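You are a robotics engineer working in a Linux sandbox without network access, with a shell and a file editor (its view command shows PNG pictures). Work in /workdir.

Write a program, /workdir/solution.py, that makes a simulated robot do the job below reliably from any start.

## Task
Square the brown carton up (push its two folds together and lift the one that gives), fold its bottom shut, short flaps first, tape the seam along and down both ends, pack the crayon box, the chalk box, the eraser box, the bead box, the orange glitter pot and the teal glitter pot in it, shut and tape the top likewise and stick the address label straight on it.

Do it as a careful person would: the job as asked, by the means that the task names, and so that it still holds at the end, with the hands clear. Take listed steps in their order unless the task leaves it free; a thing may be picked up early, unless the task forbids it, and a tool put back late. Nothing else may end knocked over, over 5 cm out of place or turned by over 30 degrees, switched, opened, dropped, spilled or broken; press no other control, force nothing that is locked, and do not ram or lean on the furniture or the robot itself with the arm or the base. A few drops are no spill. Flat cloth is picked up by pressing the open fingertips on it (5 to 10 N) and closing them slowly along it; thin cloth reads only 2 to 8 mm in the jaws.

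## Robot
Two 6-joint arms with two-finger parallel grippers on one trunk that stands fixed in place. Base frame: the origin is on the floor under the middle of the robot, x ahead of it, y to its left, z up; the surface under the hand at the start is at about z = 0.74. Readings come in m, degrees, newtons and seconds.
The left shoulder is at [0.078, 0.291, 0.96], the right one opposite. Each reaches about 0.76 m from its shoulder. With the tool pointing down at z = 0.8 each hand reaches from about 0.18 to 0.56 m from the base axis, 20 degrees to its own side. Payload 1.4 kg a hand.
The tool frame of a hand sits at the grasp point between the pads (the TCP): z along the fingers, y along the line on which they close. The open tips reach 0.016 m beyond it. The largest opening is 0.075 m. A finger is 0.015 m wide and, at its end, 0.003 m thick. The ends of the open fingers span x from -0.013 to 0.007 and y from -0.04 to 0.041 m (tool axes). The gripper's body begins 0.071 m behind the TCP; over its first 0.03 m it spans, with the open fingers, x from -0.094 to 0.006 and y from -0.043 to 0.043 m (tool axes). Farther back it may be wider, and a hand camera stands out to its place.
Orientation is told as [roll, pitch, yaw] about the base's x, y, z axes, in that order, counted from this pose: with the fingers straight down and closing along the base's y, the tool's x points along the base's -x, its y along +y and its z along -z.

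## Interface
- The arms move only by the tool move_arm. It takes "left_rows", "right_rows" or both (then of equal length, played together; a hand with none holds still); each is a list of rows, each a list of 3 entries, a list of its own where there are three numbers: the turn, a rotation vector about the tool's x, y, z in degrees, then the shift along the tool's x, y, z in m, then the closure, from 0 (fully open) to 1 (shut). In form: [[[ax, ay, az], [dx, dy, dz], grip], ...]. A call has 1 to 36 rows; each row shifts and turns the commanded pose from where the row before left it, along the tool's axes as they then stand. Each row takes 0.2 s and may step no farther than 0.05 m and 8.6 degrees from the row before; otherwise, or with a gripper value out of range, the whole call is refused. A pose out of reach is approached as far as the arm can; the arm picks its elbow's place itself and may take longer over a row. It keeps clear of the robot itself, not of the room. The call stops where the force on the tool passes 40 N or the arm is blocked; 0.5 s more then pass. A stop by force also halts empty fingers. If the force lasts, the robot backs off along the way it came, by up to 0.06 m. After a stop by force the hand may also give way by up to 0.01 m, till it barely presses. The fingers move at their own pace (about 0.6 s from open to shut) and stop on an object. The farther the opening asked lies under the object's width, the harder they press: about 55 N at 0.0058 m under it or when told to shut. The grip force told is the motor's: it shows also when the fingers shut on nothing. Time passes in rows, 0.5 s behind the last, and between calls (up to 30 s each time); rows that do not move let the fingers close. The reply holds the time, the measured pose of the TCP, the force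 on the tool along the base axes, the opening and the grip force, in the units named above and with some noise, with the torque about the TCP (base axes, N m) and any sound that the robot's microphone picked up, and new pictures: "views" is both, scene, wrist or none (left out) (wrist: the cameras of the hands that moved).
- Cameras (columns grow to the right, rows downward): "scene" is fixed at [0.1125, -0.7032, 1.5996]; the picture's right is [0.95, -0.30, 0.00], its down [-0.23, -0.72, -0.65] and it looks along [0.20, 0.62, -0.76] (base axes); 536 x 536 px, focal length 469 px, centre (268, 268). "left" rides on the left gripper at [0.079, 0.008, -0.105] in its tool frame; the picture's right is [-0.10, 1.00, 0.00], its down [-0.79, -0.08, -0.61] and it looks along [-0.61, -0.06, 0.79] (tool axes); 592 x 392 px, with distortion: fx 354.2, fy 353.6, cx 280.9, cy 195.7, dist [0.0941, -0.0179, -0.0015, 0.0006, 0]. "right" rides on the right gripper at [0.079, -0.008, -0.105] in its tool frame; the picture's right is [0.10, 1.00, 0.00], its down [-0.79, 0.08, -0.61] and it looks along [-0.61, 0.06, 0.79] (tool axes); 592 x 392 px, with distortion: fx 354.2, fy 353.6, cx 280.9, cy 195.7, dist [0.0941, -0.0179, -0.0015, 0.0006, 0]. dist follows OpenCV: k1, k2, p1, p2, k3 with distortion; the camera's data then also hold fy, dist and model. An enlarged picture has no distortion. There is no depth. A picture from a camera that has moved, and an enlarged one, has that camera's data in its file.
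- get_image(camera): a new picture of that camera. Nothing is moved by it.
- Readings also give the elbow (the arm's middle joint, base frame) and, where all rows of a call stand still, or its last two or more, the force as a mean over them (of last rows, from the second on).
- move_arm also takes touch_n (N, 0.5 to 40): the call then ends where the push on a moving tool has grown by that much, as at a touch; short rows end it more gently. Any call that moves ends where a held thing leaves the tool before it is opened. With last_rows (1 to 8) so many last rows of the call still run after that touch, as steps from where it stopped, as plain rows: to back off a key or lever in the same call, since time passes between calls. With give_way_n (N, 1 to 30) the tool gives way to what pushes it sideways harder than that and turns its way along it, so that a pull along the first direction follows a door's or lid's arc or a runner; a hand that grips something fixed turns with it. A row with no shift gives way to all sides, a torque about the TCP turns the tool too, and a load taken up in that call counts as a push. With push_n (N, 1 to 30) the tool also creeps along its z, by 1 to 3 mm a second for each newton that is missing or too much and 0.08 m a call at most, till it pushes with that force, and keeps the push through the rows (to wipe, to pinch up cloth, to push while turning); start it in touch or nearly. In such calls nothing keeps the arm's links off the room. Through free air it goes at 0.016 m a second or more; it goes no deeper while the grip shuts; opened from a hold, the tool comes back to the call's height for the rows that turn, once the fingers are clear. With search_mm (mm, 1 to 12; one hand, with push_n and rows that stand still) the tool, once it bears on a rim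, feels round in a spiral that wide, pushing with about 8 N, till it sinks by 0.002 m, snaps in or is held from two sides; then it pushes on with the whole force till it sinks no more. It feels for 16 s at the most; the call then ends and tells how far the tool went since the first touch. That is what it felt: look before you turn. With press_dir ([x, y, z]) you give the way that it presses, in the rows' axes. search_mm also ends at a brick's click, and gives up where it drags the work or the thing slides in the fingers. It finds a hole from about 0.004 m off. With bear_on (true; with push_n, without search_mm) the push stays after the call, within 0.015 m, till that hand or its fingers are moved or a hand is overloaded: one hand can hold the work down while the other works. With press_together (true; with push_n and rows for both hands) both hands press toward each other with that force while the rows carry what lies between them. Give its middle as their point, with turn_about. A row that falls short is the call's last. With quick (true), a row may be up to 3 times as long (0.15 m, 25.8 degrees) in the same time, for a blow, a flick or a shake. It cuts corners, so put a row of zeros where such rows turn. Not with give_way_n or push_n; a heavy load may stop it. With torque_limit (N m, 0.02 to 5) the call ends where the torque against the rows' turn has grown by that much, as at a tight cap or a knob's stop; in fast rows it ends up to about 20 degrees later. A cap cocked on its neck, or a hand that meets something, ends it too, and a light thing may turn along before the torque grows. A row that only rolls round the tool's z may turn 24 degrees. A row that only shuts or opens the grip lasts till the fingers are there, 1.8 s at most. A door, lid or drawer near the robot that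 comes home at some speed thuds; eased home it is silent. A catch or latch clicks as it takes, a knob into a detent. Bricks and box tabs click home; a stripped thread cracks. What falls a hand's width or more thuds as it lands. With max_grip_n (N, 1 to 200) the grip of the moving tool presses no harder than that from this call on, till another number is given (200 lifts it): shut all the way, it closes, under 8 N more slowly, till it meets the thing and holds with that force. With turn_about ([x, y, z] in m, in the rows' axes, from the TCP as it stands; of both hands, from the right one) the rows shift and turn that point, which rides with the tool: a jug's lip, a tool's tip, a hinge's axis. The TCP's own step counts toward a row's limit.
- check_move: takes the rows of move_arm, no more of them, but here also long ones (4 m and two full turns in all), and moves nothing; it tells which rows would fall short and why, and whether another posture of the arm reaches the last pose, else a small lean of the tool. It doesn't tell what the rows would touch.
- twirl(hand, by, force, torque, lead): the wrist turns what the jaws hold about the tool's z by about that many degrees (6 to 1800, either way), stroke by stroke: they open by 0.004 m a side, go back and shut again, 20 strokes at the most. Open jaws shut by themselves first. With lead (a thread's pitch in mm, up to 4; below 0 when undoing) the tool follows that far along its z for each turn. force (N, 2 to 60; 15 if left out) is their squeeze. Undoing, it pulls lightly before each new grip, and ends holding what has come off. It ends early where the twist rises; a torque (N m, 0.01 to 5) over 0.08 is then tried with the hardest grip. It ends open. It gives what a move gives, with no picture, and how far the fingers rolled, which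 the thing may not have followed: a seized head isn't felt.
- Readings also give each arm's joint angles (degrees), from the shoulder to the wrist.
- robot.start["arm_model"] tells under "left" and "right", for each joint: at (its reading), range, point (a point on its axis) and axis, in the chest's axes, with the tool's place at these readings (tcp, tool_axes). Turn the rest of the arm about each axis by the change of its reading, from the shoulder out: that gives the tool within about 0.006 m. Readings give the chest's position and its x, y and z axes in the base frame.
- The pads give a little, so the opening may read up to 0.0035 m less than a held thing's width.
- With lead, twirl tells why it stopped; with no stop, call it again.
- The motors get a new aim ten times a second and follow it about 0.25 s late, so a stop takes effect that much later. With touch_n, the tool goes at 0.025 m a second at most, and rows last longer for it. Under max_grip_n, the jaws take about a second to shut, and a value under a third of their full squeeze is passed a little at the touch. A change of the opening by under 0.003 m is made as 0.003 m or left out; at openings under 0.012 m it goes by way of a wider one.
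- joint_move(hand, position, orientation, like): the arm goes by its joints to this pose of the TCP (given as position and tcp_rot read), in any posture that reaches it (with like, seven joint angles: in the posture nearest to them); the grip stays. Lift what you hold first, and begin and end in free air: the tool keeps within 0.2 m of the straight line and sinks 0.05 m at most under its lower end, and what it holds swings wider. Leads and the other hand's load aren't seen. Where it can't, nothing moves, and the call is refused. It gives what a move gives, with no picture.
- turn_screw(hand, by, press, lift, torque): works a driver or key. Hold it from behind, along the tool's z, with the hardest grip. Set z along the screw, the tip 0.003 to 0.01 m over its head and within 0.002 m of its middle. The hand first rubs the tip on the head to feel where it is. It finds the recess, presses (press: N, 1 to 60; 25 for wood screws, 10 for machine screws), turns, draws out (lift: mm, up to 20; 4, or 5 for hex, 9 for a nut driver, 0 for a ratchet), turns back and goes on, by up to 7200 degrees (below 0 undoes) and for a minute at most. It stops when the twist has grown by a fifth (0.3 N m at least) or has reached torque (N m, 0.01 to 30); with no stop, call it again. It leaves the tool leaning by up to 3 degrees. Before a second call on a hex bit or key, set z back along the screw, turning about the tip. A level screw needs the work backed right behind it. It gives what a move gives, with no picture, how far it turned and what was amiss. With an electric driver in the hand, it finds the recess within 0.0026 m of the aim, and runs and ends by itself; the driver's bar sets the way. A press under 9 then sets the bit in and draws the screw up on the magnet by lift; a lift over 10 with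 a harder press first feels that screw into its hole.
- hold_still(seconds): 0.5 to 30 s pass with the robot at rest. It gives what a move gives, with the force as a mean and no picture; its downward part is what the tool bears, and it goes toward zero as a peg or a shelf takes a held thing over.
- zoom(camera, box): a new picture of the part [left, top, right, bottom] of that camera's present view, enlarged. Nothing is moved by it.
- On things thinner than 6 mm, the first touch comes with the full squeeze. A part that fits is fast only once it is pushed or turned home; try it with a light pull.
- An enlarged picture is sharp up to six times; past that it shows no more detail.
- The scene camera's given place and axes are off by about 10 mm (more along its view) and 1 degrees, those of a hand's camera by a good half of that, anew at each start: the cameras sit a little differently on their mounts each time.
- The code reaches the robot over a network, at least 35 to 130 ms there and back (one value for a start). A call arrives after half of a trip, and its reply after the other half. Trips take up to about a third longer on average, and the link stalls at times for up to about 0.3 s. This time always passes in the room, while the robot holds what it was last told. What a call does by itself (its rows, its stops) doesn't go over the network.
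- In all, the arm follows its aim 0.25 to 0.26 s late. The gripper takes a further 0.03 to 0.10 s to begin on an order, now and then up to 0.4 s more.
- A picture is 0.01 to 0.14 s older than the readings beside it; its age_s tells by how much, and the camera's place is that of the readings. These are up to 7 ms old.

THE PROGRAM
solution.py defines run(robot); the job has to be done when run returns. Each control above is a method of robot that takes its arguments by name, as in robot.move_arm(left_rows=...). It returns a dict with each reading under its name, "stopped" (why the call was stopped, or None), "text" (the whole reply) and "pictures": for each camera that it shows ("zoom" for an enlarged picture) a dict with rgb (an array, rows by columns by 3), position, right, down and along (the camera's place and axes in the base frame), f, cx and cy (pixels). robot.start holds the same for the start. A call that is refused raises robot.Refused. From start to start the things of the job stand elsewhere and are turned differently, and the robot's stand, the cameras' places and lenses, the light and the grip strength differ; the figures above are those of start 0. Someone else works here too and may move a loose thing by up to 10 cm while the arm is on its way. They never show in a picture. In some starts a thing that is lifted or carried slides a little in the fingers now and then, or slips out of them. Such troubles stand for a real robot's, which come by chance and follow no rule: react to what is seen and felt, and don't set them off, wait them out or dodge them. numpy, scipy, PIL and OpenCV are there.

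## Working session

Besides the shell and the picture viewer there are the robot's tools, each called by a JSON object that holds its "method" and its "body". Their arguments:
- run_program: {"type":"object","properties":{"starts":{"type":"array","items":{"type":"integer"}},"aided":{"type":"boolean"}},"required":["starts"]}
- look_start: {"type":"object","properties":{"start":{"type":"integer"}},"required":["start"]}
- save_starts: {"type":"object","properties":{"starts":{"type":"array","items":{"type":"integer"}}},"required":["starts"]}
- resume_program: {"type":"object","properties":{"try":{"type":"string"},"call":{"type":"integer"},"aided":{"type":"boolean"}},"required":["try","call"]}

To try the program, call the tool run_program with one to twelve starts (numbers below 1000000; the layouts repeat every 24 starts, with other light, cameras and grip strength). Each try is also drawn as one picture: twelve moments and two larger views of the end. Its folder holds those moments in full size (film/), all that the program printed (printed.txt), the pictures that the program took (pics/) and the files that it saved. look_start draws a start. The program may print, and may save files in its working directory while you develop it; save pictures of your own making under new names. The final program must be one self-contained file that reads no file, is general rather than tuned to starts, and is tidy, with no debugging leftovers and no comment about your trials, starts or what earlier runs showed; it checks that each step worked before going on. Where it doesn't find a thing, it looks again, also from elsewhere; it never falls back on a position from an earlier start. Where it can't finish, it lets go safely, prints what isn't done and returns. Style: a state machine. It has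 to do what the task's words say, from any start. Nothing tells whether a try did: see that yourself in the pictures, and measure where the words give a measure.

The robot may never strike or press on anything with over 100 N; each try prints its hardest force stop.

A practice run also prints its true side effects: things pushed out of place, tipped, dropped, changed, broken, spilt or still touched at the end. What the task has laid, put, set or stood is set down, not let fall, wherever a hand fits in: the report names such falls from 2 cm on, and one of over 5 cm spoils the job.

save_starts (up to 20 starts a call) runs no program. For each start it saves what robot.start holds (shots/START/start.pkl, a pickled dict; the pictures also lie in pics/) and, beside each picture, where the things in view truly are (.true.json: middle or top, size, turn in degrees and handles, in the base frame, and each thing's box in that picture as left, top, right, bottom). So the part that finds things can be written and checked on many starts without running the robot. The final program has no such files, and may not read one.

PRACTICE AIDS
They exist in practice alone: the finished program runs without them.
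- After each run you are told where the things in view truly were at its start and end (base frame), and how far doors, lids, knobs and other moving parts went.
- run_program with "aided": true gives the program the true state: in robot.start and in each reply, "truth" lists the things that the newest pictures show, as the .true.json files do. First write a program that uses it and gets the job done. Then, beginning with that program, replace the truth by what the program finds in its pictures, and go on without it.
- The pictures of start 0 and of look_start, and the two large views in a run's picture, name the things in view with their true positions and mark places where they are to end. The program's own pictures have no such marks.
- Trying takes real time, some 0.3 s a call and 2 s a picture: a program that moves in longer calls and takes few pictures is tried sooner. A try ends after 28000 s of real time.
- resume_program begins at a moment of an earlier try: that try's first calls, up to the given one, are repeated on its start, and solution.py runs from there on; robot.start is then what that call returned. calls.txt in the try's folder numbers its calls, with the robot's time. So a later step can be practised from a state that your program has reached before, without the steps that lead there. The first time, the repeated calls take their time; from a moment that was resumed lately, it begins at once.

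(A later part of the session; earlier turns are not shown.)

```bash
cd /workdir; cat src/d_body.py
```

```text
# ---------------------------------------------------------------- moving and looking

STAND = block(BASE, (-.16, -.44, .5), (.16, .44, .935))
MAST = block(BASE, (-.16, -.05, .8), (-.03, .05, 1.7))
CLUTTER = block(BASE, (.15, -1, .5), (1.2, 1, .80))
PARK = {hand: Pose(vec(.24, .56 * SIDE[hand], .95), rot(Z, 40 * SIDE[hand]) @ DOWN) for hand in HANDS}
TABLE_TOP = block(BASE, (.15, -1, .5), (1.2, 1, TABLE))
ELBOW_ROOM, FREE_AIR = .025, .022
FREE = np.zeros(3)
ATTITUDES = np.array([pointing(toward, tilt, roll) for toward in range(-120, 121, 20) for tilt in (12, 24, 36, 48, 60)
                      for roll in range(-180, 180, 30)])


class Body:
    """Both arms and the cameras, worked in true coordinates."""

    def __init__(self, robot):
        self.robot = robot
        self.arms = {hand: Arm(hand, robot.start) for hand in HANDS}
        self.left, self.right = self.arms["left"], self.arms["right"]
        self.scene = Camera(robot.start["pictures"]["scene"])
        self.scene.rgb = self.scene.rgb[:, :, :1]
        self.scene_error = BASE
        self.gains = {name: np.ones(3) for name in HANDS + ("scene",)}
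        self.things = {"card": block(BASE, (.64, -.4, .7), (1.2, .4, 1.08))}
        self.random = np.random.default_rng(1)
        self.interrupted = None

    def read(self, reply):
        for arm in self.arms.values():
            arm.read(reply)
        return reply

    def other(self, hand):
        return self.right if hand == "left" else self.left

    def play(self, paths, **options):
        """Run rows of (motor angles, grip, force) for one or both hands; tell whether all of them ran.

        Each joint is told a little more than wanted, to make up for its friction."""
        count = max(len(path) for path in paths.values())
        commands = {hand: [] for hand in paths}
        for hand, path in paths.items():
            arm = self.arms[hand]
            aim, lead = arm.aim, arm.lead
            for q, grip, force in list(path) + [path[-1]] * (count - len(path)):
                pushed = np.clip(lead + 4 * (q - aim), np.minimum(lead, -FRICTION), np.maximum(lead, FRICTION))
                aim, lead, bias = q, pushed, arm.bias_for(q, force)
                p, R, _, _ = chain(hand, np.clip(aim + lead + bias, LIMITS[:, 0] + .5, LIMITS[:, 1] - .5))
                commands[hand].append((Pose(p[0], R[0]), grip, aim, lead, bias, force))
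        steps, origins = {hand: [] for hand in paths}, []
        for k in range(count):
            spans = {hand: (commands[hand][k - 1][0] if k else self.arms[hand].sent, commands[hand][k][0])
                     for hand in paths}
            parts = int(max(max(norm(b.p - a.p) / .0495, norm(rotvec(a.R.T @ b.R)) / 8.5)
                            for a, b in spans.values())) + 1
            origins += [k] * parts
            for hand, (a, b) in spans.items():
                steps[hand] += [(a.toward(b, (n + 1) / parts),) + commands[hand][k][1:] for n in range(parts)]
        for first in range(0, len(origins), 36):
            if self.send({hand: rows[first:first + 36] for hand, rows in steps.items()}, options):
                continue
            emptied = re.search(r"row (\d+).*the held thing left", self.interrupted)
            if not emptied:
                return False
            done = origins[min(first + int(emptied.group(1)), len(origins)) - 1]
            return self.play({hand: path[min(done, len(path) - 1):] for hand, path in paths.items()}, **options)
        return True

    def send(self, steps, options):
        arguments = dict(options)
        for hand, rows in steps.items():
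            arm = self.arms[hand]
            arguments[hand + "_rows"] = []
            for pose, arm.grip, arm.aim, arm.lead, arm.bias, arm.force in rows:
                step = arm.sent.inverse() @ pose
                arguments[hand + "_rows"].append([rotvec(step.R).tolist(), step.p.tolist(), float(arm.grip)])
                arm.sent = pose
        reply = self.read(self.robot.move_arm(**arguments))
        self.interrupted = reply["stopped"] or ("out of reach" if "out of reach" in reply["text"] else None)
        if self.interrupted:
            for hand in steps:
                arm = self.arms[hand]
                arm.sent, arm.aim, arm.force = read_pose(reply, hand), arm.q, np.zeros(3)
                arm.lead = arm.bias = np.zeros(6)
        return not self.interrupted

    def move(self, left=None, right=None, speed=.15, spin=35, **options):
        """Take the hands through poses in straight lines, in step with each other.

        An entry is a pose, a grip, a force to press with, or a tuple of these."""
        ways = {hand: way if isinstance(way, list) else [way]
                for hand, way in (("left", left), ("right", right)) if way is not None}
        paths = {hand: [] for hand in ways}
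        now = {hand: [self.arms[hand].aimed, self.arms[hand].grip, self.arms[hand].force] for hand in ways}
        for k in range(max(len(way) for way in ways.values())):
            goals = {hand: list(now[hand]) for hand in ways}
            for hand, way in ways.items():
                entry = way[min(k, len(way) - 1)]
                for part in entry if type(entry) is tuple else [entry]:
                    goals[hand][0 if isinstance(part, Pose) else 1 + np.ndim(part)] = part
            rows = int(max(max(norm(goals[hand][0].p - now[hand][0].p) / speed,
                               norm(rotvec(now[hand][0].R.T @ goals[hand][0].R)) / spin,
                               norm(goals[hand][2] - now[hand][2]) / 12)
                           for hand in ways) * 5 - 1e-3) + 1
            for hand, (goal, grip, force) in goals.items():
                start, _, before = now[hand]
                paths[hand] += [(self.arms[hand].angles(start.toward(goal, part)), grip,
                                 before + part * (force - before)) for part in np.arange(1, rows + 1) / rows]
            now = goals
        for hand, path in paths.items():
            if room_in_joints([row[0] for row in path]).min() < min(-3, room_in_joints(self.arms[hand].aim) - 1):
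                raise Trouble(f"the {hand} arm cannot reach")
        return self.play(paths, **options)

    def settle(self, *hands, within=.0015, tries=3):
        """In free air, work off what friction and load have left of the way."""
        for _ in range(tries):
            paths = {}
            for arm in (self.arms[hand] for hand in hands):
                pose, aimed = arm.pose, arm.aimed
                if norm(pose.p - aimed.p) + .002 * norm(rotvec(pose.R.T @ aimed.R)) > within + .001:
                    short = arm.aim - arm.q + WIND_UP * arm.strain
                    way = np.sign(short)
                    enough = np.maximum(way * arm.lead + np.abs(short), np.minimum(
                        .85 * FRICTION, way * arm.strain + 1.7 * FRICTION))
                    arm.lead = np.where(np.abs(short) > .12, way * np.minimum(enough, 4 + arm.weight), arm.lead)
                    paths[arm.hand] = [(arm.aim, arm.grip, arm.force)] * 2
            if not paths or not self.play(paths):
                return

    def wait(self, seconds):
        self.read(self.robot.hold_still(seconds=seconds))

    def clearance(self, hand, q, obstacles, partner=None, width=None, touched=()):
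        """For each row of motor angles, the least distance of the arm and its load from things.

        Only the fingertips may meet what is `touched`; `partner` is the other arm's motor angles."""
        middles, radii = self.arms[hand].balls(q, width)
        gaps = [(distance_to(box, middles) - radii).min(1) for box in obstacles]
        gaps += [np.delete(distance_to(box, middles) - radii, TIP_BALLS, 1).min(1) + .004 for box in touched]
        gaps += [(distance_to(box, middles[:, 4:]) - radii[4:]).min(1) for box in (STAND, MAST)]
        own = np.linalg.norm(middles[:, 9:, None] - middles[:, None, :3], axis=-1)
        gaps.append((own - radii[9:, None] - radii[:3]).min((1, 2)) - .04)
        if partner is not None:
            theirs, their_radii = self.other(hand).balls(partner)
            apart = np.linalg.norm(middles[:, :, None] - theirs[0], axis=-1)
            gaps.append((apart - radii[:, None] - their_radii).min((1, 2)) - ELBOW_ROOM)
        return np.min(gaps, 0)

    def ease(self, hand, poses, obstacles=(), **more):
        """For a stack of poses: the room at each, in degrees or millimetres, whichever is less."""
        q = self.arms[hand].angles(poses)
        room = room_in_joints(q)
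        hopeful = room > -5
        if hopeful.any():
            room[hopeful] = np.minimum(room[hopeful], 1000 * self.clearance(hand, q[hopeful], obstacles, **more) + 5)
        return room

    def easiest(self, hand, ways, obstacles=(), **more):
        """For ways of equally many poses: the least room on each."""
        poses = stack([pose for way in ways for pose in way])
        return self.ease(hand, poses, obstacles, **more).reshape(len(ways), -1).min(1)

    def orient(self, hand, steps, partner=None, width=0.0):
        """Tool poses that lead the fingertips through steps (point, obstacles, touched things) with
        the most room and the least turning. Returns them with the least room on the way."""
        quaternions = Rotation.from_matrix(ATTITUDES).as_quat()
        turning = (np.degrees(2 * np.arccos(np.minimum(np.abs(quaternions @ quaternions.T), 1))) / 8) ** 2
        total, rooms, before = None, [], []
        for k, (point, obstacles, touched) in enumerate(steps):
            rooms.append(self.ease(hand, tip_at(point, ATTITUDES), obstacles, width=width, touched=touched,
                                   partner=None if partner is None else partner[k]))
            through = np.zeros((1, len(ATTITUDES))) if total is None else total[:, None] + turning
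            before.append(through.argmin(0))
            total = through.min(0) + np.maximum(14 - rooms[-1], 0) ** 2
        chosen = [int(total.argmin())]
        for links in before[:0:-1]:
            chosen.insert(0, int(links[chosen[0]]))
        return ([tip_at(step[0], ATTITUDES[k]) for step, k in zip(steps, chosen)],
                min(room[k] for room, k in zip(rooms, chosen)))

    def orient_both(self, steps):
        """The same for both hands at once, each keeping out of the other's way."""
        plans = []
        for order in (HANDS, HANDS[::-1]):
            ways, rooms, partner = {}, {}, None
            for hand in order + order[:1]:
                ways[hand], rooms[hand] = self.orient(hand, steps[hand], partner)
                partner = self.arms[hand].angles(stack(ways[hand]))
            plans.append((ways, min(rooms.values())))
        return max(plans, key=lambda plan: plan[1])

    @property
    def outlines(self):
        """What a hand in free air keeps away from."""
        return [CLUTTER, *(getattr(thing, "hull", thing) for thing in self.things.values())]

    @property
    def solids(self):
        """The same in detail, for a hand that is in among it."""
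        return [TABLE_TOP, *(part for thing in self.things.values() for part in getattr(thing, "panels", [thing]))]

    def way_out(self, hand, q, width=None):
        """Motor angles of a short straight way from these angles into free air."""
        arm, more = self.arms[hand], dict(partner=self.other(hand).q, width=width)
        if self.clearance(hand, q[None], self.outlines, **more)[0] > FREE_AIR:
            return q[None]
        pose, count = arm.pose_at(q), 1500
        mix, scatter, length = self.random.uniform((0, 0, .015), (1, 1, .2), (count, 3)).T[:, :, None]
        shift = length * unit(mix * Z - (1 - mix) * pose.R[:, 2] + .5 * scatter * self.random.normal(size=(count, 3)))
        turn = 2.5 * length * scatter * self.random.normal(size=(count, 3))

        def angles(chosen, parts):
            R = Rotation.from_rotvec((turn[chosen, None] * parts[:, None] ** 2).reshape(-1, 3)).as_matrix()
            tips = pose @ TIP + (shift[chosen, None] * parts[:, None]).reshape(-1, 3)
            return arm.angles(tip_at(tips, R @ pose.R))

        least_room = min(3.0, room_in_joints(q))
        ends = angles(np.arange(count), np.ones(1))
        lack = np.maximum(FREE_AIR - self.clearance(hand, ends, self.outlines, **more),
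                          .01 * (least_room - room_in_joints(ends))).clip(0)
        cost = length[:, 0] + .1 * np.linalg.norm(turn, axis=1) + 20 * lack
        chosen, parts = np.argsort(cost)[:160], np.linspace(0, 1, 11)
        ways = angles(chosen, parts)
        gaps = self.clearance(hand, ways, self.solids, **more).reshape(len(chosen), -1)
        wanted = np.minimum(.015, gaps[:, :1] + .25 * length[chosen] * parts)
        lack = np.maximum(wanted - gaps, .01 * (least_room - room_in_joints(ways).reshape(gaps.shape))).max(1)
        best = np.argmin(cost[chosen] + 20 * lack)
        if lack[best] > .004 or cost[chosen[best]] > .25: log("way_out", hand, "lack %.3f cost %.2f start %.3f" % (lack[best], cost[chosen[best]], gaps[0, 0]))
        return ways.reshape(len(chosen), -1, 6)[best]

    def route(self, hand, start, goal, width=None):
        """Motor angles of a way through free air: straight, or by one or two stops."""
        more = dict(obstacles=self.outlines, partner=self.other(hand).q, width=width)
        ends = np.array([start, goal])
        at_ends = self.clearance(hand, ends, **more) - .003
        room = min(3.0, *room_in_joints(ends))

        def shortfall(stops):
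            q = np.vstack([np.linspace(a, b, int(np.abs(b - a).max() / 2.5) + 2) for a, b in zip(stops, stops[1:])])
            wanted = np.minimum(.03, (at_ends + .0007 * np.abs(q[:, None] - ends).max(-1)).min(1))
            return max((wanted - self.clearance(hand, q, **more)).max(), .01 * (room - room_in_joints(q).min()))

        ways = [[start, goal]]
        for k in range(400):
            spread = vec(20, 22, 22, 25, 18, 10) * (.2 + k / 200)
            parts = [self.random.uniform(.15, .85)] if k % 2 else [.15, .85]
            lifted = spread * (self.random.normal(size=6) - vec(0, .7, .2, .3, 0, 0))
            ways.append([start] + [start + part * (goal - start) + lifted
                                   + .4 * spread * self.random.normal(size=6) for part in parts] + [goal])
        ways.sort(key=lambda stops: sum(norm((b - a) * vec(2, 2, 2, 1, 1, .5)) for a, b in zip(stops, stops[1:])))
        best, least = None, np.inf
        for k in range(1200):
            stops = ways[k] if k < len(ways) else [start, *(
                stop + 5 * self.random.normal(size=6) for stop in (best if len(best) > 2 else ways[1])[1:-1]), goal]
            lack = shortfall(stops)
            if lack < least:
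                best, least = stops, lack
            if least <= .00001 * k:
                return best
        raise Trouble(f"no free way for the {hand} arm")

    def leave(self, hand):
        """Draw the hand out from among things."""
        return self.follow(hand, [(self.way_out(hand, self.arms[hand].aim), .45, self.arms[hand].grip)])

    def travel(self, hand, pose, grip=None, pace=1.0):
        """Go to a pose through free air, round whatever is in the way."""
        arm = self.arms[hand]
        goal = arm.angles(pose)
        if room_in_joints(goal) < -3:
            raise Trouble(f"the {hand} arm cannot reach")
        width = None if grip is None else WIDEST * (1 - grip)
        out, into = self.way_out(hand, arm.aim), self.way_out(hand, goal, width)[::-1]
        across = self.route(hand, out[-1], into[0], None if grip is None else max(width, arm.width))
        grip = arm.grip if grip is None else grip
        return self.follow(hand, [(out, .45, arm.grip), (np.array(across), pace, grip), (into, .45, grip)])

    def follow(self, hand, legs):
        """Run legs of (stops, pace, grip), straight in the motors' angles from stop to stop."""
        path = []
        for stops, pace, grip in legs:
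            if len(stops) < 2:
                continue
            q = np.vstack([np.linspace(a, b, 12, endpoint=False) for a, b in zip(stops, stops[1:])] + [stops[-1]])
            p, R, _, _ = chain(hand, q)
            turns = Rotation.from_matrix(R[:-1].transpose(0, 2, 1) @ R[1:]).magnitude()
            rows = np.max([np.linalg.norm(np.diff(p, axis=0), axis=1) / .042, np.degrees(turns) / 7.5,
                           np.abs(np.diff(q, axis=0)).max(1) / 11], 0) / pace
            rows = np.r_[0, np.cumsum(rows)]
            times = np.r_[np.linspace(0, rows[-1], int(rows[-1]) + 2)[1:], rows[-1]]
            path += [(vec(*(np.interp(t, rows, joint) for joint in q.T)), grip, FREE) for t in times]
        return not path or self.play({hand: path})

    def approach(self, hand, pose, grip=None, back=.05):
        """Travel to where a straight run along the fingers leads to the pose."""
        for _ in range(3):
            if self.travel(hand, drawn_back(pose, back), grip):
                return self.settle(hand)
        raise Trouble(f"the {hand} arm is held up: {self.interrupted}")

    def park(self, *hands):
        for hand in hands:
            if norm(self.arms[hand].aimed.p - PARK[hand].p) > .03:
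                self.travel(hand, PARK[hand])

    def eye(self, hand):
        """The true pose of a hand's camera in the tool's axes."""
        arm = self.arms[hand]
        return Pose(arm.mount.p + arm.errors[16:19], from_rotvec(arm.errors[19:22]) @ arm.mount.R)

    def look(self, name, around=None, size=.25):
        """A picture, enlarged round a point if one is given, in the table's usual colours."""
        if around is None:
            picture = self.robot.get_image(camera=name)["pictures"][name]
        else:
            seen = self.scene.placed(self.scene_error @ self.scene.pose)
            rows, columns = seen.rgb.shape[:2]
            half = min(seen.f[0] * size / norm(around - seen.pose.p), rows / 2 - 1)
            u, v = np.clip(seen.project(around), half, vec(columns, rows) - half - 1)
            box = [int(u - half), int(v - half), int(u + half), int(v + half)]
            picture = self.robot.zoom(camera=name, box=box)["pictures"]["zoom"]
        camera = Camera(picture)
        gains = colour_gains(camera.rgb)
        if gains is not None:
            self.gains[name] = gains
        camera.rgb = camera.rgb * self.gains[name].astype(np.float32)
        if name == "scene":
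            return camera.placed(self.scene_error @ camera.pose)
        return camera.placed(self.arms[name].pose @ self.eye(name))

    def viewpoint(self, hand, target, distance, R, rise=.15):
        """The tool pose with these axes whose camera has the target over the fingertips."""
        eye = self.eye(hand)
        return Pose(target - R @ (eye @ (distance * unit(vec(0, -rise, 1)))), R)
```

```bash
cd /workdir; cat src/f_carton.py src/h_job.py; echo ------; cat dev/fold.py; echo ------; cat dev/x40.py; echo -----; cat dev/x41.py; echo -----; cat dev/devlib.py; cat dev/b.sh dev/l.sh dev/off.py dev/ck.py
```

```text
# ---------------------------------------------------------------- the opened carton

LONG, SHORT, FLAP, SKIN = .2135, .1535, .075, .0018
NEAR, FAR, RIGHT, LEFT = range(4)
HINGE_HEIGHT = (.0425, .0425, .0465, .0465)
HALF_WIDTH = (SHORT / 2, SHORT / 2, LONG / 2, LONG / 2)
SLIT = .0035


class Carton(namedtuple("Carton", "pose corner upper lower")):
    """The carton about its middle: x along the long walls, z toward the flaps being worked on.

    `corner` is the angle between its walls. `upper` and `lower` hold the angles of the flaps at the
    two ends (0 open, 90 shut), named as they stand for taping: the short ones NEAR and FAR, then
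    the long ones RIGHT and LEFT."""

    def hinge(self, side, end=1):
        """A flap's hinge: x points into the carton, z along the open flap."""
        across = SHORT / 2 * vec(cos(self.corner), sin(self.corner), 0)
        place, yaw = [(-LONG / 2 * X, self.corner - 90), (LONG / 2 * X, self.corner + 90),
                      (-across, 90), (across, -90)][side]
        turn = rot(Z, yaw) if end > 0 else rot(Z, yaw) @ rot(X, 180)
        return self.pose @ Pose(place + end * HINGE_HEIGHT[side] * Z, turn)

    def flap_frame(self, side, end=1, angle=None):
        angle = (self.upper if end > 0 else self.lower)[side] if angle is None else angle
        return self.hinge(side, end) @ Pose(np.zeros(3), rot(Y, angle))

    def flap(self, side, end=1, angle=None):
        half = HALF_WIDTH[side] - SLIT
        return block(self.flap_frame(side, end, angle), (-SKIN, -half, 0), (SKIN, half, FLAP))

    def wall(self, side):
        half = HALF_WIDTH[side]
        return block(self.hinge(side), (-SKIN, -half, -2 * HINGE_HEIGHT[side]), (SKIN, half, 0))

    @property
    def walls(self):
        return [self.wall(side) for side in range(4)]

    @property
    def panels(self):
        return self.walls + [self.flap(side, end) for end in (1, -1) for side in range(4)]

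    @property
    def hull(self):
        """The smallest box along its own axes that holds it."""
        points = self.pose.local(np.vstack([corners_of(panel) for panel in self.panels]))
        return block(self.pose, points.min(0), points.max(0))

    def on_flap(self, side, angle, radius=.055, along=0.0):
        """Where a fingertip is when it bears on the outside of an upper flap."""
        return self.flap_frame(side, 1, angle) @ vec(-.004, along, radius)

    def folded(self, sides, angle):
        return self._replace(upper=tuple(angle if side in sides else was for side, was in enumerate(self.upper)))


OPEN, SHUT = (0.0,) * 4, (90.0,) * 4
CORNERS = vec(*[(x, y, z) for x in (-1, 1) for y in (-1, 1) for z in (-1, 1)])


def corners_of(box):
    return box.pose @ (CORNERS * box.half)


def standing(x, y, yaw, corner=90.0, upper=OPEN, lower=OPEN):
    """The carton standing on its lower flaps, open or shut."""
    height = HINGE_HEIGHT[LEFT] + (FLAP if lower == OPEN else SKIN)
    return Carton(level(x, y, TABLE + height, yaw), corner, upper, lower)


def fold_steps(carton, sides, angles, radius=.055):
    """For two opposite flaps, the steps of the fingertips that fold them, starting clear of them."""
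    steps = {side: [] for side in sides}
    for k, angle in enumerate([angles[0]] + list(angles)):
        bent = carton.folded(sides, angle)
        others = [bent.flap(side) for side in range(4) if side not in sides and bent.upper[side] < 60]
        for side in sides:
            point = bent.on_flap(side, angle, radius) - (k == 0) * .025 * bent.flap_frame(side).R[:, 0]
            steps[side].append((point, others, [bent.flap(side), bent.wall(side)]))
    return steps

# ---------------------------------------------------------------- the job

class Job:
    """The state machine. Each state does one step, checks it and names the next state."""

    def __init__(self, robot):
        self.body = Body(robot)
        self.flat = None

    def find_carton(self):
        body = self.body
        body.move(left=0.0, right=0.0)
        body.park("left", "right")
        for name in ("scene", "left", "right"):
            if name != "scene":
                R = rot(Z, -25 * SIDE[name]) @ rot(Y, 10) @ DOWN
                body.travel(name, body.viewpoint(name, vec(.45, .05, TABLE), .42, R))
            camera = body.look(name)
            if name != "scene":
                body.park(name)
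            flat = spot_flat(camera)
            if flat is not None:
                self.flat = facing_of_flat(body.look(name, flat.p) if name == "scene" else camera, flat)
            if self.flat is not None:
                return "calibrate"
        raise Trouble("the flat carton is not to be seen")

    def calibrate(self):
        body = self.body
        sightings = {}
        for hand, arm in body.arms.items():
            sightings[hand] = []
            for pose in calibration_poses(body, hand, self.flat, 11):
                body.travel(hand, pose)
                body.wait(.5)
                camera = body.look(hand)
                edges = aligned_on_flat(camera, self.flat)
                if edges is not None:
                    sightings[hand].append(Sighting(arm.q - WIND_UP * arm.strain, camera, edges))
            body.park(hand)
        camera = body.look("scene", self.flat.p)
        edges = aligned_on_flat(camera, self.flat)
        scene = [] if edges is None else [Sighting(None, camera, edges)]
        self.flat, misfits = calibrate(body, self.flat, sightings, scene)
        log("calibrated", {h: len(s) for h, s in sightings.items()}, np.round(misfits, 1), self.flat.p, self.flat.yaw)
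        return None
------
def over(C, x, y, h):
    return C.pose @ vec(x, y, HINGE_HEIGHT[NEAR] + h)
def mark(body, C):
    body.things['carton'] = C
def astride(C, side, hold, angle, lean, width, radius, centred=False):
    """The tool pose whose outer fingertip lies on a flap at this angle, with the hand leaning into the carton."""
    along, skew, flip = hold
    R = C.flap_frame(side, 1, lean).R
    point = C.flap_frame(side, 1, angle) @ vec(-SKIN, along, radius) + R[:, 0] * (SKIN if centred else max(width / 2, SKIN))
    return tip_at(point, R @ axes(vec(0, sin(skew), -cos(skew)), y=flip * X))
HOLDS = [(float(u), k, f) for u in np.linspace(-.05, .05, 11).round(3) for k in range(-50, 51, 5) for f in (1, -1)]
def pinch_keys(start, *leans):
    return [(start, start, .045, .1, True), (start, start, .045, .045, True)] + [(a, a, 0, .045) for a in leans]
def press_keys(lean, end):
    return [(lean + 3, lean - 3, .018, .046), (lean + 8, lean - 8, .036, .048), (max(75, lean + 12), 28, .04, .05), (90, 18, .04, .05)] + [(end, 30, .04, .05)] * (end > 90)
def best_hold(body, h, side, keys, cartons, holds=HOLDS, partner=None):
    rooms = []
    for k, key in enumerate(keys):
        C = cartons[min(k, len(cartons) - 1)]
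        rooms.append(body.ease(h, stack([astride(C, side, hold, *key) for hold in holds]), [C.flap(s) for s in range(4) if s != side and C.upper[s] < 80],
                               width=key[2], partner=body.other(h).q if partner is None else partner[min(k, len(partner) - 1)]))
    room = np.min(rooms, 0)
    k = (np.minimum(room, 14) - [.02 * abs(o[1]) + 30 * abs(o[0]) for o in holds]).argmax()
    log(' ', h, 'NFRL'[side], holds[k], ints(np.array(rooms)[:, k]))
    return holds[k], [astride(cartons[min(n, len(cartons) - 1)], side, holds[k], *key) for n, key in enumerate(keys)]
def pinch(body, h, W):
    body.approach(h, W[0], closure(.045), 0); body.move(**{h: [W[1], 1, 1, 1, 1]}, speed=.08)
def first_short(body, C, S, dbg):
    keys = pinch_keys(C.upper[FAR], 0, 25, 50) + press_keys(50, 125); mark(body, C); F = -3.0 * Z; U = S.pose.R[:, 0]
    hold, W = best_hold(body, 'right', FAR, keys, [C, C, S], partner=[body.left.angles(PARK['left'])])
    q = body.right.angles(stack(W))
    opts = np.array([(sw, t) for sw in range(10, 46, 5) for t in range(30, 71, 5)], float)
    e1 = np.min([body.ease('left', stack([cup(S, *o) for o in opts]), [TABLE_TOP], partner=x, width=.05) for x in q[[4, 5]]], 0); k1 = (np.minimum(e1, 20) - .1 * abs(opts[:, 0] - 30)).argmax()
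    e0 = body.easiest('left', [[drawn_back(cup(C, *o), d) for d in (.04, 0)] for o in opts], [TABLE_TOP], partner=q[1], width=.05); k0 = (np.minimum(e0, 15) - .1 * abs(opts - opts[k1]).sum(1)).argmax()
    log('cup', opts[k0], round(e0[k0]), opts[k1], round(e1[k1])); L0, L1 = cup(C, *opts[k0]), cup(S, *opts[k1])
    pinch(body, 'right', W); body.approach('left', L0, closure(.05), .04); body.move(left=L0, speed=.06); dbg('both')
    body.move([L1], [W[2]], speed=.05, spin=20); dbg('square')
    body.move(right=[(W[3], .5 * F), (W[4], .7 * F)], speed=.06, spin=25); dbg('leaned')
    return hold
def press(body, h, S, side, hold, dbg):
    force = 3.0
    for key in [(53, 47, .018, .048), (58, 44, .036, .054), (68, 40, .04, .058), (80, 32, .04, .058), (92, 25, .04, .058), (108, 25, .04, .056), (125, 30, .04, .056)]:
        body.move(**{h: (astride(S, side, hold, *key), closure(key[2]), force * S.flap_frame(side, 1, key[0]).R[:, 0])}, speed=.04, spin=25)
        arm = body.arms[h]; tip = S.hinge(side).local(arm.tip - arm.pose.R[:, 1] * hold[2] * arm.width / 2)
        reached, radius = angle_of(tip[2], tip[0]), np.hypot(tip[0], tip[2])
        force = np.clip(force + .12 * 1000 * radius * sin(key[0] - reached), 2, 9)
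        log('  tip angle %.0f r %.0f force %.1f' % (reached, 1000 * radius, force)); dbg(key[0]); keep(body.look(h), 'w')
def brace(body, h, C, side):
    H = C.hinge(side); mark(body, C)
    W, room = body.orient(h, [(H @ vec(-d, 0, -.012), [C.flap(s) for s in range(4)], [C.wall(side)]) for d in (.03, .008)], [body.other(h).q] * 2); log(h, 'brace', round(room))
    body.approach(h, W[0], 1, 0); body.move(**{h: [W[1]]}, speed=.06); return W
def second_short(body, C, dbg):
    body.move(left=drawn_back(body.left.aimed, .04), speed=.1)
    B = brace(body, 'right', C, FAR); U = C.pose.R[:, 0]
    angles = np.linspace(C.upper[NEAR], 125, 9); st = fold_steps(C, (NEAR,), angles)[NEAR]
    W, room = body.orient('left', st, [body.right.q] * len(st)); log('left room', round(room))
    body.approach('left', W[0], 1, 0)
    body.move([(P, 2.7 * min((a - angles[0]) / 15, 1) * C.flap_frame(NEAR, 1, a).R[:, 0]) for P, a in zip(W[1:], angles)], [-1.5 * cos(min(a, 90)) * (a > 5) * U for a in angles], speed=.06); dbg('down')
    body.move([(P, FREE) for P in W[-2:2:-1]], [(B[0], FREE)], speed=.12)
TOE, HEEL = vec(-.0105, 0, .016), vec(-.094, 0, -.063)
def foot(C, x, y, h, skew, swing=0, tilt=43.5, toward=180):
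    R = C.pose.R @ rot(Z, swing) @ rot(X, skew) @ pointing(toward, tilt, 180)
    return Pose(over(C, x, y, h) - R @ (TOE + HEEL) / 2, R)
def cup(C, swing, tilt, width=.05, h=-.015, roll=0):
    """Open fingertips on the two walls that meet at the corner between the near and the right wall."""
    across = vec(cos(C.corner), sin(C.corner), 0)
    y = vec(-sin(swing), cos(swing), 0)
    b, a = np.linalg.solve(np.column_stack([across, -X])[:2], width * y[:2])
    middle = -LONG / 2 * X - SHORT / 2 * across + (a * X + b * across) / 2 - .006 * vec(cos(swing), sin(swing), 0)
    return tip_at(over(C, middle[0], middle[1], h), pointing(C.pose.yaw + swing, tilt, roll))
------
def experiment(job, body, state):
    C=job.C; mark(body,C)
    def step(tag):
        C=job.C=upright(true_carton(job.C,tag)); mark(body,C); checkpoint(tag); return C
    def dbg(t): arms(t); true_carton(job.C,t)
    if state=='put':
        S=job.C=standing(.48,-.02,-55); first_short(body,C,S,dbg); C=step('far'); state='far'
        if C.upper[FAR]<40: return
    if state=='far':
        second_short(body,C,dbg); C=step('shorts'); state='shorts'
        if C.upper[NEAR]<40: return
    body.park('left')
    body.approach('right',foot(C,0,-.01,.07,15),1,0)
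    for h in (.04,.02,0,-.01):
        body.move(right=(foot(C,0,-.01,h,15),-4*Z*(h<.03)),speed=.05); dbg(h)
-----
def experiment(job, body, state):
    C=job.C; mark(body,C)
    def step(tag):
        C=job.C=upright(true_carton(job.C,tag)); mark(body,C); checkpoint(tag); return C
    def dbg(t): arms(t); true_carton(job.C,t)
    if state=='put':
        S=job.C=standing(.48,-.02,-55); job.hold=first_short(body,C,S,lambda t:0); C=step('leaned'); state='leaned'
    press(body,'right',C,FAR,job.hold,dbg); step('pressed')
-----

# ======== development harness
import base64, pickle, time, traceback, zlib, inspect
np.set_printoptions(precision=3, suppress=True, linewidth=220)
LOG = open('log.txt', 'w')
def log(*a):
    print(*a, file=LOG, flush=True)
RESUME = None
class Spy:
    def __init__(self, robot, calls=0):
        self._r = robot; self.start = robot.start; self.Refused = robot.Refused; self.calls = calls; self.truth = {}; self.clock = robot.start.get('clock', 0); self.job = None; self.verbose = False; self.last = robot.start
        self.note(robot.start)
    def note(self, r):
        self.clock = r.get('clock', self.clock)
        for t in r.get('truth') or []:
            self.truth[t['name']] = dict(t, call=self.calls)
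        if 'left_position' in r: self.last = r
    def __getattr__(self, name):
        f = getattr(self._r, name)
        def call(**k):
            r = f(**k); self.calls += 1; self.note(r)
            extra = [l for l in r['text'].split('\n') if name not in ('zoom', 'get_image') and not l.startswith(('left_', 'right_', 'chest', 'clock', 'left joints allow', 'right joints allow', 'truth'))]
            if r['stopped'] or extra: log('  #%d t%.0f %s !!' % (self.calls, self.clock, name), r['stopped'] or '', ' ; '.join(extra)[:300])
            return r
        return call
SPY = None
def arms(tag='', hands=HANDS):
    b = SPY.job.body
    log('#%d t%.0f %s' % (SPY.calls, SPY.clock, tag), ' | '.join('%s %s e%s r%s f%s w%.0f' % (h[0], ints(1000 * b.arms[h].tip), ints(1000 * (b.arms[h].tip - b.arms[h].aimed @ TIP)), ints(rotvec(b.arms[h].pose.R @ b.arms[h].aimed.R.T)), ints(b.arms[h].felt), 1000*b.arms[h].width) for h in hands))
def ints(v):
    return '(' + ','.join('%d' % round(x) for x in v) + ')'
def carton_truth(tag=''):
    s = ''; T = SPY.truth
    for n, t in sorted(T.items(), key=lambda kv: kv[0].split()[::-1]):
        if n.startswith('brown carton') and 'now' in t and t['call'] == SPY.calls:
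            w = n.split()[2:]; s += ' %s%s:%.0f' % (dict(back='K', front='F', left='L', right='R')[w[0]], w[1][0], t['now'])
    b = T.get('brown carton inside', {}); c = T.get('brown carton', {})
    log('   #%d %s' % (SPY.calls, tag), s, 'in', ints(1000 * vec(*b['top'])), b.get('yaw'), ('F %s tilt %s' % (ints(1000 * vec(*c['centre'])), c.get('tilt')) if c.get('call') == SPY.calls else ''))
def snap(tag='', at=None, size=.25, cam='scene'):
    c = SPY.job.body.look(cam, at, size) if at is not None else SPY.job.body.look(cam)
    carton_truth(tag); keep(c, tag); return c
def keep(c, tag=''):
    cv2.imwrite('s%04d_%s.jpg' % (SPY.calls, str(tag).replace(' ', '_')), np.clip(c.rgb, 0, 255).astype(np.uint8)[..., ::-1], [1, 92])
def plain(o):
    return o
def checkpoint(state):
    job = SPY.job; r = job.body.robot; job.body.robot = None
    def pack(o):
        if isinstance(o, tuple) and hasattr(o, '_fields'): return ('__nt__', type(o).__name__, [pack(v) for v in o])
        if isinstance(o, dict): return {k: pack(v) for k, v in o.items()}
        if isinstance(o, list): return [pack(v) for v in o]
        if isinstance(o, tuple): return ('__t__', [pack(v) for v in o])
        if hasattr(o, '__dict__') and type(o).__name__ in globals(): return ('__o__', type(o).__name__, pack(o.__dict__))
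        return o
    scene_rgb = job.body.scene.rgb; job.body.scene.rgb = np.zeros(scene_rgb.shape, np.uint8)
    open('ck_%04d_%s.pkl' % (SPY.calls, state), 'wb').write(zlib.compress(pickle.dumps((SPY.calls, state, pack(job), SPY.truth))))
    job.body.robot = r
    log('== %s #%d t%.0f wall %.0f' % (state, SPY.calls, SPY.clock, time.time() - T0))
def unpack_state(o):
    if isinstance(o, dict): return {k: unpack_state(v) for k, v in o.items()}
    if isinstance(o, list): return [unpack_state(v) for v in o]
    if isinstance(o, tuple):
        if o[0] == '__nt__': return globals()[o[1]](*unpack_state(o[2]))
        if o[0] == '__t__': return tuple(unpack_state(o[1]))
        x = object.__new__(globals()[o[1]]); x.__dict__.update(unpack_state(o[2])); return x
    return o
def begin(robot):
    global SPY, T0
    T0 = time.time()
    if RESUME:
        calls, state, packed, truth = pickle.loads(zlib.decompress(base64.b64decode(RESUME)))
        SPY = Spy(robot, calls); job = unpack_state(packed); job.body.robot = SPY; SPY.truth = {**truth, **SPY.truth}
        job.body.left, job.body.right = job.body.arms['left'], job.body.arms['right']
        for a in job.body.arms.values():
            for k, v in dict(bias=np.zeros(6), force=np.zeros(3), presses_at=TIP, weight=0., weight_at=TIP).items(): a.__dict__.setdefault(k, v)
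        if 'things' not in job.body.__dict__: job.body.things = {'card': job.body.obstacles['card']}
        if 'left_position' in robot.start: job.body.read(robot.start)
    else:
        SPY = Spy(robot); job = Job(SPY); state = 'find_carton'
    SPY.job = job
    return job, state
def drive(job, state, until=()):
    while state and state not in until:
        checkpoint(state)
        state = getattr(job, state)()
    return state
def run(robot):
    job, state = begin(robot)
    try:
        experiment(job, job.body, state)
    except Exception:
        log(traceback.format_exc()); print('failed:', traceback.format_exc()[-120:])
    log('end #%d t%.0f wall %.0f' % (SPY.calls, SPY.clock, time.time() - T0))
def now(part):
    return SPY.truth['brown carton ' + part]['now']
def fresh(name):
    t = SPY.truth.get(name); return t is not None and t['call'] == SPY.calls
def tube_truth(guess, theta=None):
    """Fit the tube's centre frame (x A->C, y to top flaps, z front->back) to the truth of the newest picture."""
    L, S = .2135, .1535
    T = {n[13:]: t for n, t in SPY.truth.items() if n.startswith('brown carton') and t['call'] == SPY.calls and 'centre' in t}
    ths = [t['now'] if n.split()[0] != 'back' else 180 - t['now'] for n, t in T.items() if n.endswith('wall')]
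    th = ths[0] if ths else theta
    d = vec(cos(th), 0, sin(th)); n_ = vec(sin(th), 0, -cos(th))
    walls = {'front': (-S / 2 * d, Z, .0465), 'back': (S / 2 * d, -Z, .0465), 'left': (-L / 2 * X, n_, .0425), 'right': (L / 2 * X, -n_, .0425)}
    a, b, flaps = [], [], {}
    for n, t in T.items():
        w = n.split() or ['front', 'wall']; c, inw, h = walls[w[0]]
        if w[1] != 'wall':
            s = 1 if w[1] == 'top' else -1; f = t['now']; flaps[w[0][0].upper().replace('B', 'K') + w[1][0]] = f
            c = c + s * Y * (h + .0375 * cos(f)) + inw * .0375 * sin(f)
        a.append(c); b.append(t['centre'])
    a, b = np.array(a), np.array(b)
    at = lambda x: Pose(guess.p + x[:3], from_rotvec(x[3:]) @ guess.R)
    fit = least_squares(lambda x: np.r_[(at(x) @ a - b).ravel(), 1e-6 * x[3:]], np.zeros(6))
    P = at(fit.x); log('    tube', ints(1000 * P.p), 'yaw %.0f axis %s th %.0f n%d res %.1f' % (P.yaw, ints(100 * P.R[:, 1]), th, len(a), 1000 * np.abs(fit.fun).max()))
    return P, th, flaps
def true_carton(guess, tag='', size=.25):
    """snapshot + Carton (z toward the bottom flaps) from the truth"""
    snap(tag, guess.pose.p + .03 * Z, size)
    T, th, f = tube_truth(guess.pose @ Pose(np.zeros(3), rot(X, -90)), guess.corner)
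    up = tuple(f.get(k + 'b', a) for k, a in zip('LRFK', guess.upper)); lo = tuple(f.get(k + 't', a) for k, a in zip('LRFK', guess.lower))
    return Carton(T @ Pose(np.zeros(3), rot(X, 90)), th, up, lo)
def upright(C): return C._replace(pose=level(*C.pose.p, C.pose.yaw))
#!/bin/bash
# usage: dev/b.sh experiment.py [checkpoint.pkl] ; builds solution.py with the dev harness
cd /workdir; cat src/*.py > tmp/lib.py; cat src/*.py dev/devlib.py "$1" > solution.py
if [ -n "$2" ]; then echo "RESUME = '$(base64 -w0 $2)'" >> solution.py; echo "resume: $2"; fi
python3 -m py_compile solution.py
#!/bin/bash
# show log of newest run and montage of its snapshots: dev/l.sh cols scale [glob...]
cd /workdir; d=$(dev/last.sh); cd $d; echo $d; python3 /workdir/dev/short.py log.txt
c=${1:-3}; s=${2:-0.7}; shift; shift
if [ $# -gt 0 ]; then f=$(for g in "$@"; do ls s*$g*.jpg; done); else f=$(ls s*.jpg); fi
rm -f /workdir/tmp/m.png; [ -n "$f" ] && python3 /workdir/dev/mont.py /workdir/tmp/m.png $c $s $f
import sys,json,glob,pickle; sys.path.insert(0,'/workdir/tmp')
from lib import *
np.set_printoptions(precision=3, suppress=True, linewidth=200)
class FakeRobot:
    def __init__(s,n=12): s.start=pickle.load(open('/workdir/shots/%d/start.pkl'%n,'rb'))
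def fake_body():
    b=Body(FakeRobot())
    for h,a in b.arms.items(): a.q=a.aim=a.angles(PARK[h])
    return b
def truth(n):
    T={}
    for f in sorted(glob.glob('/workdir/shots/%d/pics/*.true.json'%n)):
        j=json.load(open(f))
        for t in (j['things'] if isinstance(j,dict) else j): T[t['name']]=t
    return T
import sys,zlib,pickle,json,glob; sys.path.insert(0,'/workdir/dev')
from off import *
import lib
def unpack_state(o):
    if isinstance(o, dict): return {k: unpack_state(v) for k, v in o.items()}
    if isinstance(o, list): return [unpack_state(v) for v in o]
    if isinstance(o, tuple):
        if o[0] == '__nt__': return getattr(lib,o[1])(*unpack_state(o[2]))
        if o[0] == '__t__': return tuple(unpack_state(o[1]))
        x = object.__new__(getattr(lib,o[1])); x.__dict__.update(unpack_state(o[2])); return x
    return o
def load(f):
    calls,state,packed,truth=pickle.loads(zlib.decompress(open(f,'rb').read())); j=unpack_state(packed)
    j.body.left,j.body.right=j.body.arms['left'],j.body.arms['right']; j.truth=truth; return j
def picture(png):
    d=json.load(open(png[:-4]+'.json')); d['rgb']=cv2.imread(png)[...,::-1]; return Camera(d)
```

View /workdir/start0/pics/000_scene.png

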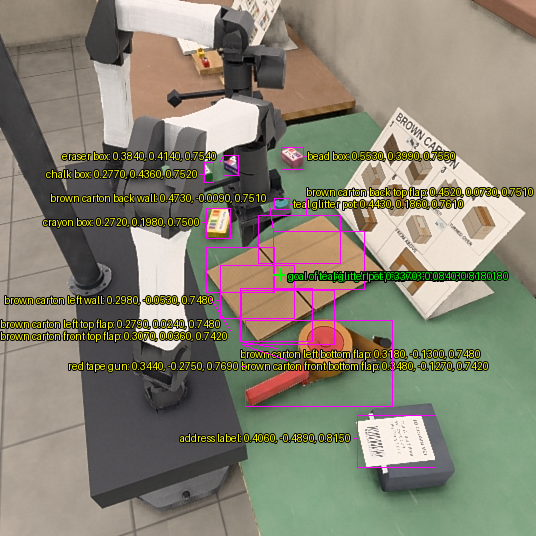

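```bash
cd /workdir; ls -t tmp | head -12; ls runs/057_start14 | head -40; cat dev/flaps.py | head -90
```

```text
m.png
lib.py
t.py
e.py
z.png
scenes3.png
scenes2.png
scenes1.png
scenes0.png
calls.txt
ck_0147_leaned.pkl
ck_0169_pressed.pkl
film
film.png
log.txt
pics
printed.txt
s0147_leaned.jpg
s0149_53.jpg
s0150_w.jpg
s0152_58.jpg
s0153_w.jpg
s0155_68.jpg
s0156_w.jpg
s0158_80.jpg
s0159_w.jpg
s0161_92.jpg
s0162_w.jpg
s0164_108.jpg
s0165_w.jpg
s0167_125.jpg
s0168_w.jpg
s0169_pressed.jpg
solution.py
def over(C, x, y, h):
    return C.pose @ vec(x, y, HINGE_HEIGHT[NEAR] + h)
def mark(body, C):
    body.things['carton'] = C
def fold_shorts(body, C):
    hands = dict(zip(HANDS, (NEAR, FAR))); mark(body, C)
    parts = np.linspace(0, 1, 9); angles = {s: C.upper[s] + (115 - C.upper[s]) * parts for s in (NEAR, FAR)}
    st = {s: fold_steps(C, (s,), angles[s])[s] for s in angles}
    ways, room = body.orient_both({h: st[s] for h, s in hands.items()}); log('room', room)
    for h in HANDS: body.approach(h, ways[h][0], 1, 0)
    body.move(*[[(P, 2.7 * min(k * 4, 1) * C.flap_frame(s, 1, a).R[:, 0]) for P, a, k in zip(ways[h][1:], angles[s], parts)] for h, s in hands.items()], speed=.06)
    arms('shorts'); true_carton(C, 'squeezed')
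    body.move(*[[(P, FREE) for P in ways[h][-2:2:-1]] for h in HANDS], speed=.12)
def straddle(C, roll, az, y, h, tilt, w, x=.07):
    R = pointing(C.pose.yaw + 90 + az, tilt, roll); n = R[:, 1] * np.sign(R[:, 1] @ C.pose.R[:, 1])
    return tip_at(over(C, x, y, h) + n * w / 2, R)
def fold_longs(body, C, dbg=lambda t: None):
    mark(body, C); U = C.pose.R[:, 1]
    keys = [(.058, .09, 40, .075), (.058, -.008, 40, .075), (.073, -.008, 43, .06), (.073, -.008, 47, .016)]
    half = C.folded([LEFT], 45); shut = C.folded([LEFT], 90)
    up = [C.flap(LEFT), C.flap(RIGHT)]; wall = [C.wall(NEAR)]; hf = [half.flap(LEFT)]
    steps = [(over(C, -.068, -.005, .075), up, wall), (over(C, -.068, -.005, -.008), up, wall), (over(C, -.068, -.005, -.008), up[1:] + hf, wall),
             (over(C, -.08, -.012, .085), up[1:] + hf, wall), (over(C, -.08, .03, .085), up[1:], hf), (over(C, -.08, .03, .052), up[1:], hf), (over(C, -.08, .03, .002), up[1:], wall)]
    best = None
    for roll in (90, -90):
        W = [straddle(C, roll, 0, *k) for k in keys]; W.append(drawn_back(W[-1], .11)); q = body.right.angles(stack(W))
        L, room = body.orient('left', steps, q[[4, 1, 3, 3, 3, 3, 4]]); rr = room_in_joints(q); log(roll, ints(rr), 'left', round(room))
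        if best is None or min(rr.min(), room) > best[0]: best = (min(rr.min(), room), W, L)
    _, W, L = best
    body.approach('left', L[0], 1, 0); body.move(left=[L[0], (L[1], -2.5 * Z)], speed=.07)
    body.approach('right', W[0], 0, .03); body.move(right=[W[0], (W[1], -2.5 * Z)], speed=.07); dbg('both')
    body.move(L[2], [(W[2], closure(.06))], speed=.04); dbg('wall')
    body.move(right=[(W[2].toward(W[3], k), closure(.06 + k * (.016 - .06)), -3.5 * Z) for k in np.linspace(.2, 1, 5)] + [W[3]]); dbg('pinched')
    body.move(left=[(L[3], FREE), L[4]], speed=.1); body.move(left=(L[5], -3.5 * Z), speed=.05); dbg('taken')
    body.move(right=[(closure(.024), FREE), W[4]], speed=.1); dbg('out')
    body.move(left=[(L[6], -6 * Z), -10 * Z], speed=.06); dbg('left shut')
    angles = (0, 15, 30, 45, 60, 75, 92); mark(body, shut)
    st = [(shut.on_flap(RIGHT, a, .058 - .006 * a / 90, .035) - (k == 0) * .025 * U, [], [shut.flap(RIGHT, 1, a), shut.wall(RIGHT)]) for k, a in enumerate((0,) + angles)]
    R, room = body.orient('right', st, [body.left.q] * len(st)); log('right', round(room))
    body.approach('right', R[0], 1, 0)
    body.move(right=[R[0]] + [(P, 4 * min(a / 40, 1) * C.flap_frame(RIGHT, 1, a).R[:, 0]) for P, a in zip(R[1:], angles)], speed=.06); dbg('right shut')
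    body.move([(L[5], FREE), L[4], drawn_back(L[4], .04)], [(R[5], FREE), R[3], drawn_back(R[3], .06)], speed=.12)
def flap_grip(C, side, u, skew, flip):
    F = C.flap_frame(side); return F @ Pose(vec(0, u, .055), axes(vec(0, sin(skew), -cos(skew)), y=flip * X))
def shift_carton(body, C, goal):
    mark(body, C); T = goal @ C.pose.inverse(); best = None
    for h in HANDS:
        opts = [(s, u, k, f) for s in range(4) if abs(C.upper[s]) < 20 for u in (-.03, 0, .03) for k in range(-50, 51, 10) for f in (1, -1)]
        G = [flap_grip(C, *o) for o in opts]
        e = body.easiest(h, [[drawn_back(P, .07), P, (T @ P).shifted(.012 * Z), drawn_back(T @ P, .07)] for P in G])
        k = (np.minimum(e, 12) - [.05 * abs(o[2]) + 30 * abs(o[1]) for o in opts]).argmax(); log(h, opts[k], round(e[k]))
        if best is None or e[k] > best[0]: best = (e[k], h, G[k])
    _, h, P = best; Q = T @ P
    body.approach(h, P, closure(.04), .07); body.move(**{h: [P, 1, 1, 1, 1]}, speed=.1)
    body.move(**{h: [P.shifted(.015 * Z), Q.shifted(.015 * Z), Q.shifted(-.003 * Z)] + [closure(.04)] * 3 + [drawn_back(Q, .07)]}, speed=.1)
    return h
def prefold(body, C, lean=56):
    S = C._replace(corner=90.0); S = S._replace(pose=S.pose.shifted(C.hinge(LEFT).p - S.hinge(LEFT).p)); mark(body, C)
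    opts = [(NEAR, u, k, f) for u in (-.045, -.03, -.015, 0, .015, .03, .045) for k in range(-60, 61, 10) for f in (1, -1)]
    ways = [[flap_grip(S.folded([NEAR], a), *o) for a in np.linspace(0, lean, 5)] for o in opts]
    ways = [w + [drawn_back(w[-1], .05)] for w in ways]
    e = np.minimum(body.easiest('right', ways, [S.flap(s) for s in (FAR, LEFT, RIGHT)], width=.02),
                   body.easiest('right', [[drawn_back(flap_grip(C, *o), d) for d in (.07, 0)] for o in opts], [C.flap(s) for s in (FAR, LEFT, RIGHT)], width=.04))
    k = (np.minimum(e, 16) - [.03 * abs(o[2]) + 60 * abs(o[1]) for o in opts]).argmax(); log(opts[k], round(e[k])); W = ways[k]; G = flap_grip(C, *opts[k])
    H = S.hinge(LEFT); q = body.right.angles(stack(W[:5:2]))
    F, room = body.orient('left', [(H @ vec(-d, .03, -.025), [S.flap(LEFT)], [S.wall(LEFT)]) for d in (.03, .009, .009)], q); log('fence', round(room))
    body.approach('right', G, closure(.04), .07); body.move(right=[G, 1, 1, 1, 1], speed=.1)
    body.approach('left', F[0], 1, .03); body.move(left=[F[0], F[1]], speed=.08)
    body.move(right=[W[0]] + [(P, -2 * Z) for P in W[1:5]], speed=.05, spin=20); arms('leaned'); true_carton(S, 'leaned')
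    body.move([F[0], drawn_back(F[0], .05)], [(W[3], FREE), W[2]], speed=.08)
    body.move(right=[closure(.035)] * 3 + [drawn_back(W[2], .06)], speed=.1)
def let_flap_go(body, h):
    P = body.arms[h].aimed; body.move(**{h: [(closure(.04), FREE)] * 3 + [drawn_back(P, .07)]}, speed=.1)
def fold_one(body, h, C, side, force=2.7):
    angles = np.linspace(C.upper[side], 115, 8)
    mark(body, C); st = fold_steps(C, (side,), angles)[side]
    W, room = body.orient(h, st, [body.other(h).q] * len(st)); log(h, 'room', round(room))
    body.approach(h, W[0], 1, 0)
    body.move(**{h: [W[0]] + [(P, force * min((a - angles[0]) / 20, 1) * C.flap_frame(side, 1, a).R[:, 0]) for P, a in zip(W[1:], angles)]}, speed=.06)
    arms('folded'); true_carton(C, 'folded')
    body.move(**{h: [(P, FREE) for P in W[-2:2:-1]]}, speed=.12)
def brace(body, h, C, side):
    H = C.hinge(side); mark(body, C)
    W, room = body.orient(h, [(H @ vec(-d, 0, -.014), [C.flap(s) for s in range(4)], [C.wall(side)]) for d in (.03, .008)], [body.other(h).q] * 2); log(h, 'brace', round(room))
    body.approach(h, W[0], 1, 0); body.move(**{h: [W[0], W[1], 1.5 * H.R[:, 0]]}, speed=.06); return W
```

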